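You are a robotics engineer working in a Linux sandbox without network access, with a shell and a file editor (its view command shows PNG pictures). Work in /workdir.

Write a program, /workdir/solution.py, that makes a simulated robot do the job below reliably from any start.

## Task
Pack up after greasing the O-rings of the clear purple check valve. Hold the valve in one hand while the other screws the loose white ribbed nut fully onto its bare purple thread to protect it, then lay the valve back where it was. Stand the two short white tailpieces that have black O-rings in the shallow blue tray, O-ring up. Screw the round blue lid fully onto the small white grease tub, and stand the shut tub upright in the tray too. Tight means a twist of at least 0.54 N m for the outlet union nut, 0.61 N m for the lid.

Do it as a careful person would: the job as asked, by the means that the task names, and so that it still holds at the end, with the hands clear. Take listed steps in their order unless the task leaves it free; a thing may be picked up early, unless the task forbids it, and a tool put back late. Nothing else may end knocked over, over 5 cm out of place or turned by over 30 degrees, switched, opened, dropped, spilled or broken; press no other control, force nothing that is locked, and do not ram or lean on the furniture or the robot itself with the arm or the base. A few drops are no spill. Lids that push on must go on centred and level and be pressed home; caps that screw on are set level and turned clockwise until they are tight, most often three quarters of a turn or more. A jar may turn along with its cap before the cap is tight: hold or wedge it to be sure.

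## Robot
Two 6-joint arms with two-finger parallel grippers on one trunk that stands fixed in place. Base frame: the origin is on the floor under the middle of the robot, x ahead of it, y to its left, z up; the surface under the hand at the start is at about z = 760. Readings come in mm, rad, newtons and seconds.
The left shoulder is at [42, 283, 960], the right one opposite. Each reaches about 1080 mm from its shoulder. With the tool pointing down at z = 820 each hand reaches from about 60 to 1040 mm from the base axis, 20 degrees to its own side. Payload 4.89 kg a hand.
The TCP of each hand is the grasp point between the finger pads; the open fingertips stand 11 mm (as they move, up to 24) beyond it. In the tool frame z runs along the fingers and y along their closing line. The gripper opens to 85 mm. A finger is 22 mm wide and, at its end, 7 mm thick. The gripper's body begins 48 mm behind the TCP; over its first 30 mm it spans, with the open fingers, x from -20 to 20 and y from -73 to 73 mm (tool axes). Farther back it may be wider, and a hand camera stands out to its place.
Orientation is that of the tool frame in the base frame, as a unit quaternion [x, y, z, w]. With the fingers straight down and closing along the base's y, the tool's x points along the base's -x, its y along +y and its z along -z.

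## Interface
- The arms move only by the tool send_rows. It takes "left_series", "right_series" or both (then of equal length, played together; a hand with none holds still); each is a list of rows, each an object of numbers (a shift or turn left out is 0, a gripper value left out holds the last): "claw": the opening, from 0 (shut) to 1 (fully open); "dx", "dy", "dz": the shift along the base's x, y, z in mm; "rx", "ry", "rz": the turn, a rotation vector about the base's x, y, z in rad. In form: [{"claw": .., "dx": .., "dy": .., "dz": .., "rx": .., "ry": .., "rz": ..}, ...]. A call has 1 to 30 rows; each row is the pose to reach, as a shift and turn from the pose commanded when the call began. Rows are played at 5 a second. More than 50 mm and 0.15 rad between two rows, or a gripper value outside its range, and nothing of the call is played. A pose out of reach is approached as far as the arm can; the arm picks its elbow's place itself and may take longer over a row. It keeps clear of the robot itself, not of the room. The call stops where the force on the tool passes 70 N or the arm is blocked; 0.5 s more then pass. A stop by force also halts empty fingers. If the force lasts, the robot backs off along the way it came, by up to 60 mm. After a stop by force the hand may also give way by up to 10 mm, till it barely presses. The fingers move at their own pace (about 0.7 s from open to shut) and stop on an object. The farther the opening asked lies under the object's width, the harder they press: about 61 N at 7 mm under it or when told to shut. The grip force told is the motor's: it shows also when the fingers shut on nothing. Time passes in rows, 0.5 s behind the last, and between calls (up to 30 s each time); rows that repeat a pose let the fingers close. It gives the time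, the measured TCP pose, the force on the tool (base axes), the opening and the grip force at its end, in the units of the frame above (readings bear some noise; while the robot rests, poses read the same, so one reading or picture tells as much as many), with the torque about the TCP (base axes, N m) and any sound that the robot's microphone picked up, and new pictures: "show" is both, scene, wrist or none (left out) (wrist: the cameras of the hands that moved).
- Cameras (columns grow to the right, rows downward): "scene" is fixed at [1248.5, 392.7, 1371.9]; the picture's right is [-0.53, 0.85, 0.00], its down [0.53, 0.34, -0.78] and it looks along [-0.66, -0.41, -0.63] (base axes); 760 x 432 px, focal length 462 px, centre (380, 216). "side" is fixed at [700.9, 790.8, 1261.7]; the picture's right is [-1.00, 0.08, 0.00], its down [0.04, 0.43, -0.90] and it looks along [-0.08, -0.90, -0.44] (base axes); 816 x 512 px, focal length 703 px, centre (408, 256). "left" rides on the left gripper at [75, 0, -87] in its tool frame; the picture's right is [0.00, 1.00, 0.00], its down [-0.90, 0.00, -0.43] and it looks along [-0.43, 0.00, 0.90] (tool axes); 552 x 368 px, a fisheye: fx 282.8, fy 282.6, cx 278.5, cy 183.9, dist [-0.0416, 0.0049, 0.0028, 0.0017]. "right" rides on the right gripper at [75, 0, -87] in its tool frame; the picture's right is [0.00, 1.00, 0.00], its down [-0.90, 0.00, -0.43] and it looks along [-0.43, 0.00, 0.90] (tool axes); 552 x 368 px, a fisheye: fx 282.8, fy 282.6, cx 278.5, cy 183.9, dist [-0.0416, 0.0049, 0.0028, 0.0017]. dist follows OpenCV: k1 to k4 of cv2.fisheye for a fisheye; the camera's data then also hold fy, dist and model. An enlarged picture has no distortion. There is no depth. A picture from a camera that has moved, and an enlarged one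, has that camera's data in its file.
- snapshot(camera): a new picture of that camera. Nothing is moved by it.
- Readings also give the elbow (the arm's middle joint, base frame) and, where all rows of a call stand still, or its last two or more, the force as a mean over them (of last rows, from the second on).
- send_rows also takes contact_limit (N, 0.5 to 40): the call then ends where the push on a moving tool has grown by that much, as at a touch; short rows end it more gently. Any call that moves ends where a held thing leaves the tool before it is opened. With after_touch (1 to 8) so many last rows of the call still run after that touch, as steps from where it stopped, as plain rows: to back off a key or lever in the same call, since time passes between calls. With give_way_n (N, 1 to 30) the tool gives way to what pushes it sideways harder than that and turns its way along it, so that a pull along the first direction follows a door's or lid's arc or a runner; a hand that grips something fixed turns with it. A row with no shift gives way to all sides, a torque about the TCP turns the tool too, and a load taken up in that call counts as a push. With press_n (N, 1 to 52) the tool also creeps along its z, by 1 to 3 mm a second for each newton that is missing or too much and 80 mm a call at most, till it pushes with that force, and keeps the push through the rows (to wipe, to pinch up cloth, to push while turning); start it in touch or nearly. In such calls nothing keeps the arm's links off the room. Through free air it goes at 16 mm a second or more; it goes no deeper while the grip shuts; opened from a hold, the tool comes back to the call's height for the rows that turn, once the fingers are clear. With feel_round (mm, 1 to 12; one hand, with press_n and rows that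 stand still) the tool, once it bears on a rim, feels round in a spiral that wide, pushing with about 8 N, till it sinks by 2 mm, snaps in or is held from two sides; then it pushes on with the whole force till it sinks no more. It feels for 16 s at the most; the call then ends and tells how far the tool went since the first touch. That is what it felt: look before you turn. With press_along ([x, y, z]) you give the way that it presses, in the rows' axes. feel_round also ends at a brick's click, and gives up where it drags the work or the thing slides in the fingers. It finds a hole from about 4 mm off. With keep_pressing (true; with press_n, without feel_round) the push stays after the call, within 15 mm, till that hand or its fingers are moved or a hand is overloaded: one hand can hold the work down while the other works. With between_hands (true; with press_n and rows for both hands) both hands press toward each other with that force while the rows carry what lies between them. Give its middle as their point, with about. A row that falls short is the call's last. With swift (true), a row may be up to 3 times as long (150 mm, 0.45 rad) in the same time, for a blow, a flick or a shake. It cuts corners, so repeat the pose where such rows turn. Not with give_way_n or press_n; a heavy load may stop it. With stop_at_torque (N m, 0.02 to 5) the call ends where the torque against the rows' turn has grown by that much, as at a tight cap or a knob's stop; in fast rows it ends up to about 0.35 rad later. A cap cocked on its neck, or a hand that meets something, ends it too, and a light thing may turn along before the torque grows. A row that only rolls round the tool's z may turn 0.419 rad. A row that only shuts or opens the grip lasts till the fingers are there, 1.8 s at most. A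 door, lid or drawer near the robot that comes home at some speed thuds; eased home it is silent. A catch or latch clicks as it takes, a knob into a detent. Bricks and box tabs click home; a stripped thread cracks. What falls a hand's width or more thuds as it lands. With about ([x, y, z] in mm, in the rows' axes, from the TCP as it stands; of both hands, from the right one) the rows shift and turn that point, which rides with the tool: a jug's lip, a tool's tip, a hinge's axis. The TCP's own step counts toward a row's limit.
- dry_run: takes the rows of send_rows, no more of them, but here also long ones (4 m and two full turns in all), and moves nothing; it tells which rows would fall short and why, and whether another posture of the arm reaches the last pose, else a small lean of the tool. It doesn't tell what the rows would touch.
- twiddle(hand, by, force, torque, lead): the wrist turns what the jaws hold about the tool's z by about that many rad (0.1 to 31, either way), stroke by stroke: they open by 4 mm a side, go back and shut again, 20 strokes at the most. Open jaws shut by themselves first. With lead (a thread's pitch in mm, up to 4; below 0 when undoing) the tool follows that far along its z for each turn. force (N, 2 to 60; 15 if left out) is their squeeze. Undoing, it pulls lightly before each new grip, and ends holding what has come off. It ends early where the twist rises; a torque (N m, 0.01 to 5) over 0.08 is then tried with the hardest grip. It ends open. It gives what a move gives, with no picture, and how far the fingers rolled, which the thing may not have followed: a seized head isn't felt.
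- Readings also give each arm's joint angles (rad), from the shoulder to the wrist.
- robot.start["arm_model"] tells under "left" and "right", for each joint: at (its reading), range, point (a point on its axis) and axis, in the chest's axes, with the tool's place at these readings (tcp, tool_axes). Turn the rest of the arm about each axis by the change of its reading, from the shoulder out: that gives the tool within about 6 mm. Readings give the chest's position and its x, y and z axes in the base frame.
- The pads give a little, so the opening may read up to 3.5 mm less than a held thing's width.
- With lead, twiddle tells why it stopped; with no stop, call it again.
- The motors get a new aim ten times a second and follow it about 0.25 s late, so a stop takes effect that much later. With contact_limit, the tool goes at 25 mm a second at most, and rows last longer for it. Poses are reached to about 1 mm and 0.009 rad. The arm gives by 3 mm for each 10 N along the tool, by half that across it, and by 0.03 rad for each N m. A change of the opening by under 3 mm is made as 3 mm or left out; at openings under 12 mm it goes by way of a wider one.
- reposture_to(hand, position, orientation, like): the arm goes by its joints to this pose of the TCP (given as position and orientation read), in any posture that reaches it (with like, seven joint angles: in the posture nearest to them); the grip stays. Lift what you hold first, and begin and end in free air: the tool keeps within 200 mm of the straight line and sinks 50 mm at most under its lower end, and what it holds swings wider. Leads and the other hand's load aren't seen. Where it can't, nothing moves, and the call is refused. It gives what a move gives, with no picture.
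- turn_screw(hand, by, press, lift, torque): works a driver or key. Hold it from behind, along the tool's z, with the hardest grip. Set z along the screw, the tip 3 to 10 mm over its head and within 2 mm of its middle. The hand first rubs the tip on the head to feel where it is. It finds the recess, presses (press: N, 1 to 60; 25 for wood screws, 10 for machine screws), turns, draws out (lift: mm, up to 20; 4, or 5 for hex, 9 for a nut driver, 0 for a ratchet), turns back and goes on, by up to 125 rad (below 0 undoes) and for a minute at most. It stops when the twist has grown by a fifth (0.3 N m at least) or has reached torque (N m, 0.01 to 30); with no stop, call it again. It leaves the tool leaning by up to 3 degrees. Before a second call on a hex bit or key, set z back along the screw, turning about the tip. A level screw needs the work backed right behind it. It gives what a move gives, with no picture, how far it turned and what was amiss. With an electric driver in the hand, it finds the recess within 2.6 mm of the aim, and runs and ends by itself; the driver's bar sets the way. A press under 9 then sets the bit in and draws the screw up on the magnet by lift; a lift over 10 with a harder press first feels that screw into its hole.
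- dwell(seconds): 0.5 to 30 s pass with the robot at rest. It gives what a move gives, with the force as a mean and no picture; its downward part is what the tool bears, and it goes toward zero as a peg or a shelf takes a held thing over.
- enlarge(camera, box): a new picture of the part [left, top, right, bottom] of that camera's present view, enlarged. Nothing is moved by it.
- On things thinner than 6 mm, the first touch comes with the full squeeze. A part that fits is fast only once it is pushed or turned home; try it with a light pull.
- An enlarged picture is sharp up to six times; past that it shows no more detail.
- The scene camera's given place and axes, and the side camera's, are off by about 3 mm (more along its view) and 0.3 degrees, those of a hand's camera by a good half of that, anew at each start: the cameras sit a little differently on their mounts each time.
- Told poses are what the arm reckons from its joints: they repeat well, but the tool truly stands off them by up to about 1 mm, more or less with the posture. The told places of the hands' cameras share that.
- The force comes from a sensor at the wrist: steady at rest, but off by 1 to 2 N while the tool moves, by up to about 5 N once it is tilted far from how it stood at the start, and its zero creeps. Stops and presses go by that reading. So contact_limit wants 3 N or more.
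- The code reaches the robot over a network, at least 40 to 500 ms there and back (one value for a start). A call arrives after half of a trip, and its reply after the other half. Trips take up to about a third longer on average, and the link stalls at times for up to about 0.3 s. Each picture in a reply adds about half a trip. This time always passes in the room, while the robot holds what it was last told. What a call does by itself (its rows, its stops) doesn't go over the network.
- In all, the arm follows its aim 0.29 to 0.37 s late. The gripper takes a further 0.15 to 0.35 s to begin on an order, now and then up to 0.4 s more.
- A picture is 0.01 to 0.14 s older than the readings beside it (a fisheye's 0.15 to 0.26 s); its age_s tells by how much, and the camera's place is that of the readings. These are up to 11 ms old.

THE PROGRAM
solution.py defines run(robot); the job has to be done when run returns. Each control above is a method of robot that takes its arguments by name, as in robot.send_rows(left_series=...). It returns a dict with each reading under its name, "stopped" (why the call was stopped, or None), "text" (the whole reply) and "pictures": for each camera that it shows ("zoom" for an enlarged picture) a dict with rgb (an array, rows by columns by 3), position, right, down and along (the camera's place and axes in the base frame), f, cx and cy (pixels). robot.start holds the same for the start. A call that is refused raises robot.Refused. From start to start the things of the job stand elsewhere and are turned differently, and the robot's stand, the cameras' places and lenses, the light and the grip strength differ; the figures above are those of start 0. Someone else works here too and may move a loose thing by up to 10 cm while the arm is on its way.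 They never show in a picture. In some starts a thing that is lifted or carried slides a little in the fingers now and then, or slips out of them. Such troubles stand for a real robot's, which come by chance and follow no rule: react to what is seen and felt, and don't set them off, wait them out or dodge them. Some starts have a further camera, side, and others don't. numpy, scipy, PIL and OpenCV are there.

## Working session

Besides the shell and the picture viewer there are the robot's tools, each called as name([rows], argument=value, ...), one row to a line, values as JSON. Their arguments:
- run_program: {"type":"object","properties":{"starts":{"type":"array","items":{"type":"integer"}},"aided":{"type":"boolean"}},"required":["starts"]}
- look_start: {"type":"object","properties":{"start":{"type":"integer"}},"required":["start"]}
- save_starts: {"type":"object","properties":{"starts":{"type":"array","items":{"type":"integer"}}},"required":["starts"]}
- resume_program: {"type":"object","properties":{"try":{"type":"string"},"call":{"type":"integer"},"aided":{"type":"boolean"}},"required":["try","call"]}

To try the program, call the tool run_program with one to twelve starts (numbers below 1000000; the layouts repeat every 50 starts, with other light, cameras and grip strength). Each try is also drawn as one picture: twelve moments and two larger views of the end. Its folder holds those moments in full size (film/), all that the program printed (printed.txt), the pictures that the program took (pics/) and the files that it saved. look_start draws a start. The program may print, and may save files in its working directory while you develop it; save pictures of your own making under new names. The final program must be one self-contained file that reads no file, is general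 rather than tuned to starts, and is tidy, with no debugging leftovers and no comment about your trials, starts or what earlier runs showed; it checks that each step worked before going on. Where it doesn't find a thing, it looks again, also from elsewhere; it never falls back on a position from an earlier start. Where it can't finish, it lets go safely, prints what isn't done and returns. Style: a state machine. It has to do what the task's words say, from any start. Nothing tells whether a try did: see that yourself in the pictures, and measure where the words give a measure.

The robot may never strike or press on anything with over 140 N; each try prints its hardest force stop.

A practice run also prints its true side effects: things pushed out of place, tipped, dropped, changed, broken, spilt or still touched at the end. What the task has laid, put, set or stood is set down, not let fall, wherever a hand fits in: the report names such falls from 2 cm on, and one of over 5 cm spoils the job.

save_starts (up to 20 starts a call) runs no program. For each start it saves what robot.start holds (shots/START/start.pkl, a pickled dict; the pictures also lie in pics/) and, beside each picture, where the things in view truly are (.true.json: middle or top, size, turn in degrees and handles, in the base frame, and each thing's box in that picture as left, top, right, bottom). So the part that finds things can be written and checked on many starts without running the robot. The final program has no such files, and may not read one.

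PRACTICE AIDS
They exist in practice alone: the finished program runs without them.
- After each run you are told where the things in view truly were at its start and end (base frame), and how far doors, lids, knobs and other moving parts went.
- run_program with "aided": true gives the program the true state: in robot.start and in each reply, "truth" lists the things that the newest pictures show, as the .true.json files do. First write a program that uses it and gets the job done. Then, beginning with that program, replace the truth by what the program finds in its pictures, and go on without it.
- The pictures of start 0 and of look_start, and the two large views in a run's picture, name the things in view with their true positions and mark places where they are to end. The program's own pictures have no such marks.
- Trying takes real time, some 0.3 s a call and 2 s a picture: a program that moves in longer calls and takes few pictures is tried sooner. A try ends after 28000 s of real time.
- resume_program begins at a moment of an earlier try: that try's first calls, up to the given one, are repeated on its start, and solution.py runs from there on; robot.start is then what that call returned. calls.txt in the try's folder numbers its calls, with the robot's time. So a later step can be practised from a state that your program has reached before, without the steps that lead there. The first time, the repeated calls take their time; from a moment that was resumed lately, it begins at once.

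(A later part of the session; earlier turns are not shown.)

run_program(starts=[3029,1755,1808,530,935,785,561,872], aided=true)

```text
start 3029: the program ran to its end; ended at 546 s after 247 calls; force stops 0; side effects: none; picture: runs/020_start3029/film.png
truly, at the start (base frame, mm): clear check valve middle [726.0, -19.0, 791.0], turned 111.0 degrees; outlet tailpiece middle [856.0, -149.0, 776.0], turned 45.0 degrees; parts tray top [962.0, 92.0, 764.0], turned 127.0 degrees; inlet tailpiece middle [742.0, 134.0, 776.0], turned 45.0 degrees; grease tub middle [470.0, 58.0, 781.0], turned -75.0 degrees; lid middle [622.0, 155.0, 767.0], turned 45.0 degrees; desk sign back leaf middle [792.0, 247.0, 807.0], turned to 0.0 degrees (shut -20.0, open 0.0); red desk sign middle [802.0, 230.0, 807.0], turned 29.0 degrees; inlet o-ring middle [742.0, 134.0, 791.0], turned 45.0 degrees; inlet union nut middle [669.0, -40.0, 791.0], turned -69.0 degrees; outlet o-ring middle [856.0, -149.0, 791.0], turned 45.0 degrees
truly, at the end (base frame, mm): clear check valve middle [729.0, -17.0, 791.0], turned 111.0 degrees; outlet tailpiece middle [968.0, 129.0, 780.0], turned 135.0 degrees; parts tray top [962.0, 92.0, 764.0], turned 127.0 degrees; inlet tailpiece middle [909.0, 117.0, 780.0], turned 55.0 degrees; grease tub middle [974.0, 57.0, 785.0], turned 172.0 degrees; desk sign back leaf middle [792.0, 247.0, 807.0], turned to 0.0 degrees (shut -20.0, open 0.0); red desk sign middle [802.0, 230.0, 807.0], turned 29.0 degrees; inlet union nut middle [671.0, -39.0, 791.0], turned -69.0 degrees
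truly, parts that move: desk sign back leaf turns from -20 (shut) to 0 (open) degrees: 0 at the start, 0 to 0 on the way, 0 at the end; valve flap turns from 0 (shut) to 50 (open) degrees: -0 at the start, -0 to -0 on the way, -0 at the end
the nut is tight at 0.86 N m
the lid is tight at 0.92 N m
done: the valve is capped and back; the tailpieces and the shut tub stand in the tray
END t 546.2 calls 247 cpu 38.5

start 1755: the program ran to its end; ended at 732 s after 298 calls; force stops 0; side effects: none; picture: runs/020_start1755/film.png
truly, at the start (base frame, mm): clear check valve middle [691.0, -54.0, 791.0], turned 111.0 degrees; outlet tailpiece middle [820.0, -184.0, 776.0], turned 45.0 degrees; parts tray top [965.0, 58.0, 764.0], turned 161.0 degrees; inlet tailpiece middle [707.0, 99.0, 776.0], turned 45.0 degrees; grease tub middle [339.0, 3.0, 781.0], turned -48.0 degrees; desk sign back leaf middle [756.0, 212.0, 807.0], turned to 0.0 degrees (shut -20.0, open 0.0); lid middle [587.0, 120.0, 767.0], turned 45.0 degrees; red desk sign middle [766.0, 194.0, 807.0], turned 29.0 degrees; inlet union nut middle [634.0, -76.0, 791.0], turned -69.0 degrees; inlet o-ring middle [707.0, 99.0, 791.0], turned 45.0 degrees; outlet o-ring middle [820.0, -184.0, 791.0], turned 45.0 degrees
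truly, at the end (base frame, mm): clear check valve middle [692.0, -54.0, 791.0], turned 111.0 degrees; outlet tailpiece middle [931.0, 43.0, 780.0], turned -45.0 degrees; parts tray top [965.0, 58.0, 764.0], turned 161.0 degrees; inlet tailpiece middle [924.0, 103.0, 780.0], turned 5.0 degrees; grease tub middle [1002.0, 61.0, 785.0], turned -134.0 degrees; desk sign back leaf middle [756.0, 212.0, 807.0], turned to 0.0 degrees (shut -20.0, open 0.0); inlet union nut middle [635.0, -76.0, 791.0], turned -69.0 degrees; red desk sign middle [766.0, 194.0, 807.0], turned 29.0 degrees
truly, parts that move: desk sign back leaf turns from -20 (shut) to 0 (open) degrees: 0 at the start, 0 to 0 on the way, 0 at the end; gauge needle turns from 0 (shut) to 240 (open) degrees: -0 at the start, -0 to -0 on the way, -0 at the end; valve flap turns from 0 (shut) to 50 (open) degrees: -0 at the start, -0 to -0 on the way, -0 at the end
take_nut: injected
lay_valve: the nut is not on the valve
the nut is tight at 0.84 N m
the lid is tight at 0.93 N m
done: the valve is capped and back; the tailpieces and the shut tub stand in the tray
END t 732.0 calls 298 cpu 75.1

start 1808: the program ran to its end; ended at 759 s after 291 calls; force stops 0; side effects: none; picture: runs/020_start1808/film.png
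truly, at the start (base frame, mm): clear check valve middle [655.0, -89.0, 791.0], turned 111.0 degrees; outlet tailpiece middle [785.0, -219.0, 776.0], turned 45.0 degrees; parts tray top [895.0, 37.0, 764.0], turned 92.0 degrees; inlet tailpiece middle [672.0, 63.0, 776.0], turned 45.0 degrees; grease tub middle [341.0, 27.0, 781.0], turned -118.0 degrees; outlet o-ring middle [785.0, -219.0, 791.0], turned 45.0 degrees; desk sign back leaf middle [721.0, 177.0, 807.0], turned to 0.0 degrees (shut -20.0, open 0.0); red desk sign middle [731.0, 159.0, 807.0], turned 29.0 degrees; inlet union nut middle [598.0, -111.0, 791.0], turned -69.0 degrees; inlet o-ring middle [672.0, 63.0, 791.0], turned 45.0 degrees; lid middle [552.0, 85.0, 767.0], turned 45.0 degrees; outlet union nut middle [827.0, -120.0, 774.0], turned 45.0 degrees; long pipe stub middle [856.0, 361.0, 777.0], turned -134.0 degrees; wooden dowel middle [919.0, 247.0, 764.0], turned 51.0 degrees; blue parts tray middle [895.0, 37.0, 770.0], turned 92.0 degrees
truly, at the end (base frame, mm): clear check valve middle [672.0, -82.0, 791.0], turned -69.0 degrees; outlet tailpiece middle [869.0, -15.0, 780.0], turned -65.0 degrees; parts tray top [895.0, 37.0, 764.0], turned 92.0 degrees; inlet tailpiece middle [922.0, 14.0, 780.0], turned 6.0 degrees; grease tub middle [883.0, 73.0, 785.0], turned 101.0 degrees; outlet union nut middle [615.0, -104.0, 791.0], turned -69.0 degrees; desk sign back leaf middle [721.0, 177.0, 807.0], turned to 0.0 degrees (shut -20.0, open 0.0); red desk sign middle [731.0, 159.0, 807.0], turned 29.0 degrees; gauge needle middle [856.0, 487.0, 876.0], turned to -0.0 degrees (shut 0.0, open 240.0)
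truly, parts that move: desk sign back leaf turns from -20 (shut) to 0 (open) degrees: 0 at the start, 0 to 0 on the way, 0 at the end; tester bleed button slides from 0 (shut) to 4 (open) mm: -0 at the start, -0 to -0 on the way, -0 at the end; gauge needle turns from 0 (shut) to 240 (open) degrees: -0 at the start, -0 to -0 on the way, -0 at the end; valve flap turns from 0 (shut) to 50 (open) degrees: 47.2 at the start, -0 to 47.2 on the way, -0 at the end
take_nut: the valve's bare thread does not show in the left hand
the nut is tight at 0.85 N m
the lid is tight at 0.92 N m
done: the valve is capped and back; the tailpieces and the shut tub stand in the tray
END t 758.3 calls 291 cpu 65.5

start 530: the program ran to its end; ended at 565 s after 272 calls; force stops 0; side effects: none; picture: runs/020_start530/film.png
truly, at the start (base frame, mm): clear check valve middle [655.0, -89.0, 791.0], turned 111.0 degrees; outlet tailpiece middle [785.0, -219.0, 776.0], turned 45.0 degrees; parts tray top [842.0, 52.0, 764.0], turned -44.0 degrees; inlet tailpiece middle [672.0, 64.0, 776.0], turned 45.0 degrees; grease tub middle [303.0, 28.0, 781.0], turned 154.0 degrees; inlet union nut middle [598.0, -111.0, 791.0], turned -69.0 degrees; desk sign back leaf middle [721.0, 177.0, 807.0], turned to 0.0 degrees (shut -20.0, open 0.0); red desk sign middle [731.0, 159.0, 807.0], turned 29.0 degrees; inlet o-ring middle [672.0, 64.0, 791.0], turned 45.0 degrees; outlet o-ring middle [785.0, -219.0, 791.0], turned 45.0 degrees; lid middle [552.0, 85.0, 767.0], turned 45.0 degrees; outlet union nut middle [827.0, -120.0, 774.0], turned 45.0 degrees; blue parts tray middle [842.0, 52.0, 770.0], turned -44.0 degrees; long pipe stub middle [856.0, 361.0, 777.0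], turned -134.0 degrees; wooden dowel middle [919.0, 247.0, 764.0], turned 51.0 degrees
truly, at the end (base frame, mm): clear check valve middle [657.0, -91.0, 791.0], turned 111.0 degrees; outlet tailpiece middle [861.0, -4.0, 780.0], turned 34.0 degrees; parts tray top [842.0, 52.0, 764.0], turned -44.0 degrees; inlet tailpiece middle [873.0, 55.0, 780.0], turned -165.0 degrees; grease tub middle [802.0, 70.0, 785.0], turned -46.0 degrees; inlet union nut middle [600.0, -113.0, 791.0], turned -69.0 degrees; desk sign back leaf middle [721.0, 177.0, 807.0], turned to 0.0 degrees (shut -20.0, open 0.0); red desk sign middle [731.0, 159.0, 807.0], turned 29.0 degrees; outlet union nut middle [714.0, -68.0, 792.0], turned 111.0 degrees; gauge needle middle [856.0, 487.0, 876.0], turned to -0.0 degrees (shut 0.0, open 240.0)
truly, parts that move: desk sign back leaf turns from -20 (shut) to 0 (open) degrees: 0 at the start, 0 to 0 on the way, 0 at the end; tester bleed button slides from 0 (shut) to 4 (open) mm: -0 at the start, -0 to -0 on the way, -0 at the end; gauge needle turns from 0 (shut) to 240 (open) degrees: -0 at the start, -0 to -0 on the way, -0 at the end; valve flap turns from 0 (shut) to 50 (open) degrees: -0 at the start, -0 to -0 on the way, -0 at the end
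take_valve: the valve slipped out of the left hand
the nut is tight at 0.86 N m
the lid is tight at 0.89 N m
done: the valve is capped and back; the tailpieces and the shut tub stand in the tray
END t 565.1 calls 272 cpu 57.8

start 935: the program ran to its end; ended at 543 s after 255 calls; force stops 0; side effects: none; picture: runs/020_start935/film.png
truly, at the start (base frame, mm): clear check valve middle [691.0, -54.0, 791.0], turned 111.0 degrees; outlet tailpiece middle [820.0, -184.0, 776.0], turned 45.0 degrees; parts tray top [919.0, 59.0, 764.0], turned -44.0 degrees; inlet tailpiece middle [707.0, 99.0, 776.0], turned 45.0 degrees; grease tub middle [424.0, 68.0, 781.0], turned 40.0 degrees; outlet o-ring middle [820.0, -184.0, 791.0], turned 45.0 degrees; inlet union nut middle [634.0, -76.0, 791.0], turned -69.0 degrees; outlet union nut middle [863.0, -85.0, 774.0], turned 45.0 degrees; lid middle [587.0, 120.0, 767.0], turned 45.0 degrees; desk sign back leaf middle [756.0, 212.0, 807.0], turned to 0.0 degrees (shut -20.0, open 0.0); inlet o-ring middle [707.0, 99.0, 791.0], turned 45.0 degrees; red desk sign middle [766.0, 194.0, 807.0], turned 29.0 degrees
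truly, at the end (base frame, mm): clear check valve middle [693.0, -54.0, 791.0], turned -69.0 degrees; outlet tailpiece middle [866.0, 75.0, 780.0], turned 55.0 degrees; parts tray top [920.0, 60.0, 764.0], turned -45.0 degrees; inlet tailpiece middle [926.0, 91.0, 780.0], turned 34.0 degrees; grease tub middle [938.0, 22.0, 785.0], turned -70.0 degrees; desk sign back leaf middle [756.0, 212.0, 807.0], turned to 0.0 degrees (shut -20.0, open 0.0); inlet union nut middle [636.0, -76.0, 791.0], turned 111.0 degrees; red desk sign middle [766.0, 194.0, 807.0], turned 29.0 degrees
truly, parts that move: desk sign back leaf turns from -20 (shut) to 0 (open) degrees: 0 at the start, 0 to 0 on the way, 0 at the end; gauge needle turns from 0 (shut) to 240 (open) degrees: -0 at the start, -0 to -0 on the way, -0 at the end; valve flap turns from 0 (shut) to 50 (open) degrees: -0 at the start, -0 to -0 on the way, -0 at the end
the nut is tight at 0.85 N m
lay_valve: the valve slipped out of the left hand
the lid is tight at 0.90 N m
done: the valve is capped and back; the tailpieces and the shut tub stand in the tray
END t 543.0 calls 255 cpu 52.9

start 785: the program ran to its end; ended at 685 s after 340 calls; force stops 0; side effects: none; picture: runs/020_start785/film.png
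truly, at the start (base frame, mm): clear check valve middle [691.0, -54.0, 791.0], turned 111.0 degrees; outlet tailpiece middle [820.0, -184.0, 776.0], turned 45.0 degrees; parts tray top [919.0, 59.0, 764.0], turned -44.0 degrees; inlet tailpiece middle [707.0, 99.0, 776.0], turned 45.0 degrees; grease tub middle [424.0, 68.0, 781.0], turned 40.0 degrees; desk sign back leaf middle [756.0, 212.0, 807.0], turned to 0.0 degrees (shut -20.0, open 0.0); red desk sign middle [766.0, 194.0, 807.0], turned 29.0 degrees; lid middle [587.0, 120.0, 767.0], turned 45.0 degrees; inlet o-ring middle [707.0, 99.0, 791.0], turned 45.0 degrees; inlet union nut middle [634.0, -76.0, 791.0], turned -69.0 degrees; long pipe stub middle [892.0, 396.0, 777.0], turned -134.0 degrees; outlet o-ring middle [820.0, -184.0, 791.0], turned 45.0 degrees
truly, at the end (base frame, mm): clear check valve middle [689.0, -54.0, 791.0], turned 111.0 degrees; outlet tailpiece middle [864.0, 75.0, 780.0], turned -55.0 degrees; parts tray top [919.0, 59.0, 764.0], turned -44.0 degrees; inlet tailpiece middle [922.0, 99.0, 780.0], turned 17.0 degrees; grease tub middle [937.0, 24.0, 785.0], turned -100.0 degrees; desk sign back leaf middle [756.0, 212.0, 807.0], turned to 0.0 degrees (shut -20.0, open 0.0); inlet union nut middle [632.0, -76.0, 792.0], turned -69.0 degrees; red desk sign middle [766.0, 194.0, 807.0], turned 29.0 degrees
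truly, parts that move: desk sign back leaf turns from -20 (shut) to 0 (open) degrees: 0 at the start, 0 to 0 on the way, 0 at the end; gauge needle turns from 0 (shut) to 240 (open) degrees: -0 at the start, -0 to -0 on the way, -0 at the end; valve flap turns from 0 (shut) to 50 (open) degrees: -0 at the start, -0 to -0 on the way, -0 at the end
screw_nut: injected
the nut is tight at 0.83 N m
screw_lid: injected
the lid is tight at 0.94 N m
done: the valve is capped and back; the tailpieces and the shut tub stand in the tray
END t 684.7 calls 340 cpu 67.7

start 561: the program ran to its end; ended at 569 s after 283 calls; force stops 0; side effects: valve was dropped, not set down; picture: runs/020_start561/film.png
truly, at the start (base frame, mm): clear check valve middle [726.0, -19.0, 791.0], turned 111.0 degrees; outlet tailpiece middle [856.0, -149.0, 776.0], turned 45.0 degrees; parts tray top [964.0, 126.0, 764.0], turned -124.0 degrees; inlet tailpiece middle [742.0, 134.0, 776.0], turned 45.0 degrees; grease tub middle [375.0, 52.0, 781.0], turned -95.0 degrees; lid middle [622.0, 155.0, 767.0], turned 45.0 degrees; inlet union nut middle [669.0, -40.0, 791.0], turned -69.0 degrees; desk sign back leaf middle [792.0, 247.0, 807.0], turned to 0.0 degrees (shut -20.0, open 0.0); red desk sign middle [802.0, 230.0, 807.0], turned 29.0 degrees; inlet o-ring middle [742.0, 134.0, 791.0], turned 45.0 degrees; outlet o-ring middle [856.0, -149.0, 791.0], turned 45.0 degrees
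truly, at the end (base frame, mm): clear check valve middle [728.0, -19.0, 791.0], turned 111.0 degrees; outlet tailpiece middle [977.0, 98.0, 780.0], turned 69.0 degrees; parts tray top [964.0, 126.0, 764.0], turned -124.0 degrees; inlet tailpiece middle [915.0, 91.0, 780.0], turned 94.0 degrees; grease tub middle [973.0, 167.0, 785.0], turned 151.0 degrees; desk sign back leaf middle [792.0, 247.0, 807.0], turned to 0.0 degrees (shut -20.0, open 0.0); red desk sign middle [802.0, 230.0, 807.0], turned 29.0 degrees; inlet union nut middle [671.0, -41.0, 791.0], turned -69.0 degrees
truly, parts that move: desk sign back leaf turns from -20 (shut) to 0 (open) degrees: 0 at the start, 0 to 0 on the way, 0 at the end; valve flap turns from 0 (shut) to 50 (open) degrees: -0 at the start, -0 to -0 on the way, -0 at the end
take_nut: the valve slipped out of the left hand
the nut is tight at 0.84 N m
the lid is tight at 0.94 N m
done: the valve is capped and back; the tailpieces and the shut tub stand in the tray
END t 569.2 calls 283 cpu 70.9

start 872: the program ran to its end; ended at 954 s after 342 calls; force stops 0; side effects: none; picture: runs/020_start872/film.png
truly, at the start (base frame, mm): clear check valve middle [691.0, -54.0, 791.0], turned 111.0 degrees; outlet tailpiece middle [820.0, -184.0, 776.0], turned 45.0 degrees; parts tray top [937.0, 94.0, 764.0], turned 46.0 degrees; inlet tailpiece middle [707.0, 99.0, 776.0], turned 45.0 degrees; grease tub middle [450.0, -120.0, 781.0], turned -58.0 degrees; outlet o-ring middle [820.0, -184.0, 791.0], turned 45.0 degrees; lid middle [587.0, 120.0, 767.0], turned 45.0 degrees; inlet o-ring middle [707.0, 99.0, 791.0], turned 45.0 degrees; desk sign back leaf middle [756.0, 212.0, 807.0], turned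 to 0.0 degrees (shut -20.0, open 0.0); red desk sign middle [766.0, 194.0, 807.0], turned 29.0 degrees; inlet union nut middle [634.0, -76.0, 791.0], turned -69.0 degrees; outlet union nut middle [863.0, -85.0, 774.0], turned 45.0 degrees
truly, at the end (base frame, mm): clear check valve middle [687.0, -52.0, 791.0], turned 112.0 degrees; outlet tailpiece middle [883.0, 76.0, 780.0], turned 35.0 degrees; parts tray top [937.0, 94.0, 764.0], turned 46.0 degrees; inlet tailpiece middle [943.0, 65.0, 780.0], turned -47.0 degrees; grease tub middle [450.0, -120.0, 781.0], turned -57.0 degrees; lid middle [456.0, -78.0, 787.0], turned 17.0 degrees; desk sign back leaf middle [756.0, 212.0, 807.0], turned to 0.0 degrees (shut -20.0, open 0.0); inlet union nut middle [630.0, -76.0, 791.0], turned -68.0 degrees; red desk sign middle [766.0, 194.0, 807.0], turned 29.0 degrees
truly, parts that move: desk sign back leaf turns from -20 (shut) to 0 (open) degrees: 0 at the start, 0 to 0 on the way, 0 at the end; gauge needle turns from 0 (shut) to 240 (open) degrees: -0 at the start, -0 to -0 on the way, -0 at the end; valve flap turns from 0 (shut) to 50 (open) degrees: -0 at the start, -0 to -0 on the way, -0 at the end
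the nut is tight at 0.92 N m
take_lid: the lid slipped out of the left hand
take_lid: the lid slipped out of the right hand
not found: lid
not done: screw the lid tight; stand the tub in the tray
END t 953.5 calls 342 cpu 188.8
```

```bash
cd /workdir; cp -r src src_020; ls runs | tail -15; ls runs/020_start872; cat runs/020_start872/printed.txt | tail -30
```

```text
019_start3027
019_start3028
019_start3029
019_start3030
019_start3031
019_start3032
019_start3033
020_start1755
020_start1808
020_start3029
020_start530
020_start561
020_start785
020_start872
020_start935
calls.txt
film
film.png
fits.pkl
log.txt
pics
printed.txt
solution.py
the nut is tight at 0.92 N m
take_lid: the lid slipped out of the left hand
take_lid: the lid slipped out of the right hand
not found: lid
not done: screw the lid tight; stand the tub in the tray
END t 953.5 calls 342 cpu 188.8
```

```bash
cd /workdir; wc -l src/*
```

```text
   98 src/a_head.py
  155 src/b_vision.py
  186 src/c_fit.py
  273 src/d_arm.py
  215 src/e_room.py
  300 src/f_bench.py
  173 src/g_rescue.py
  495 src/h_job.py
 1895 total
```

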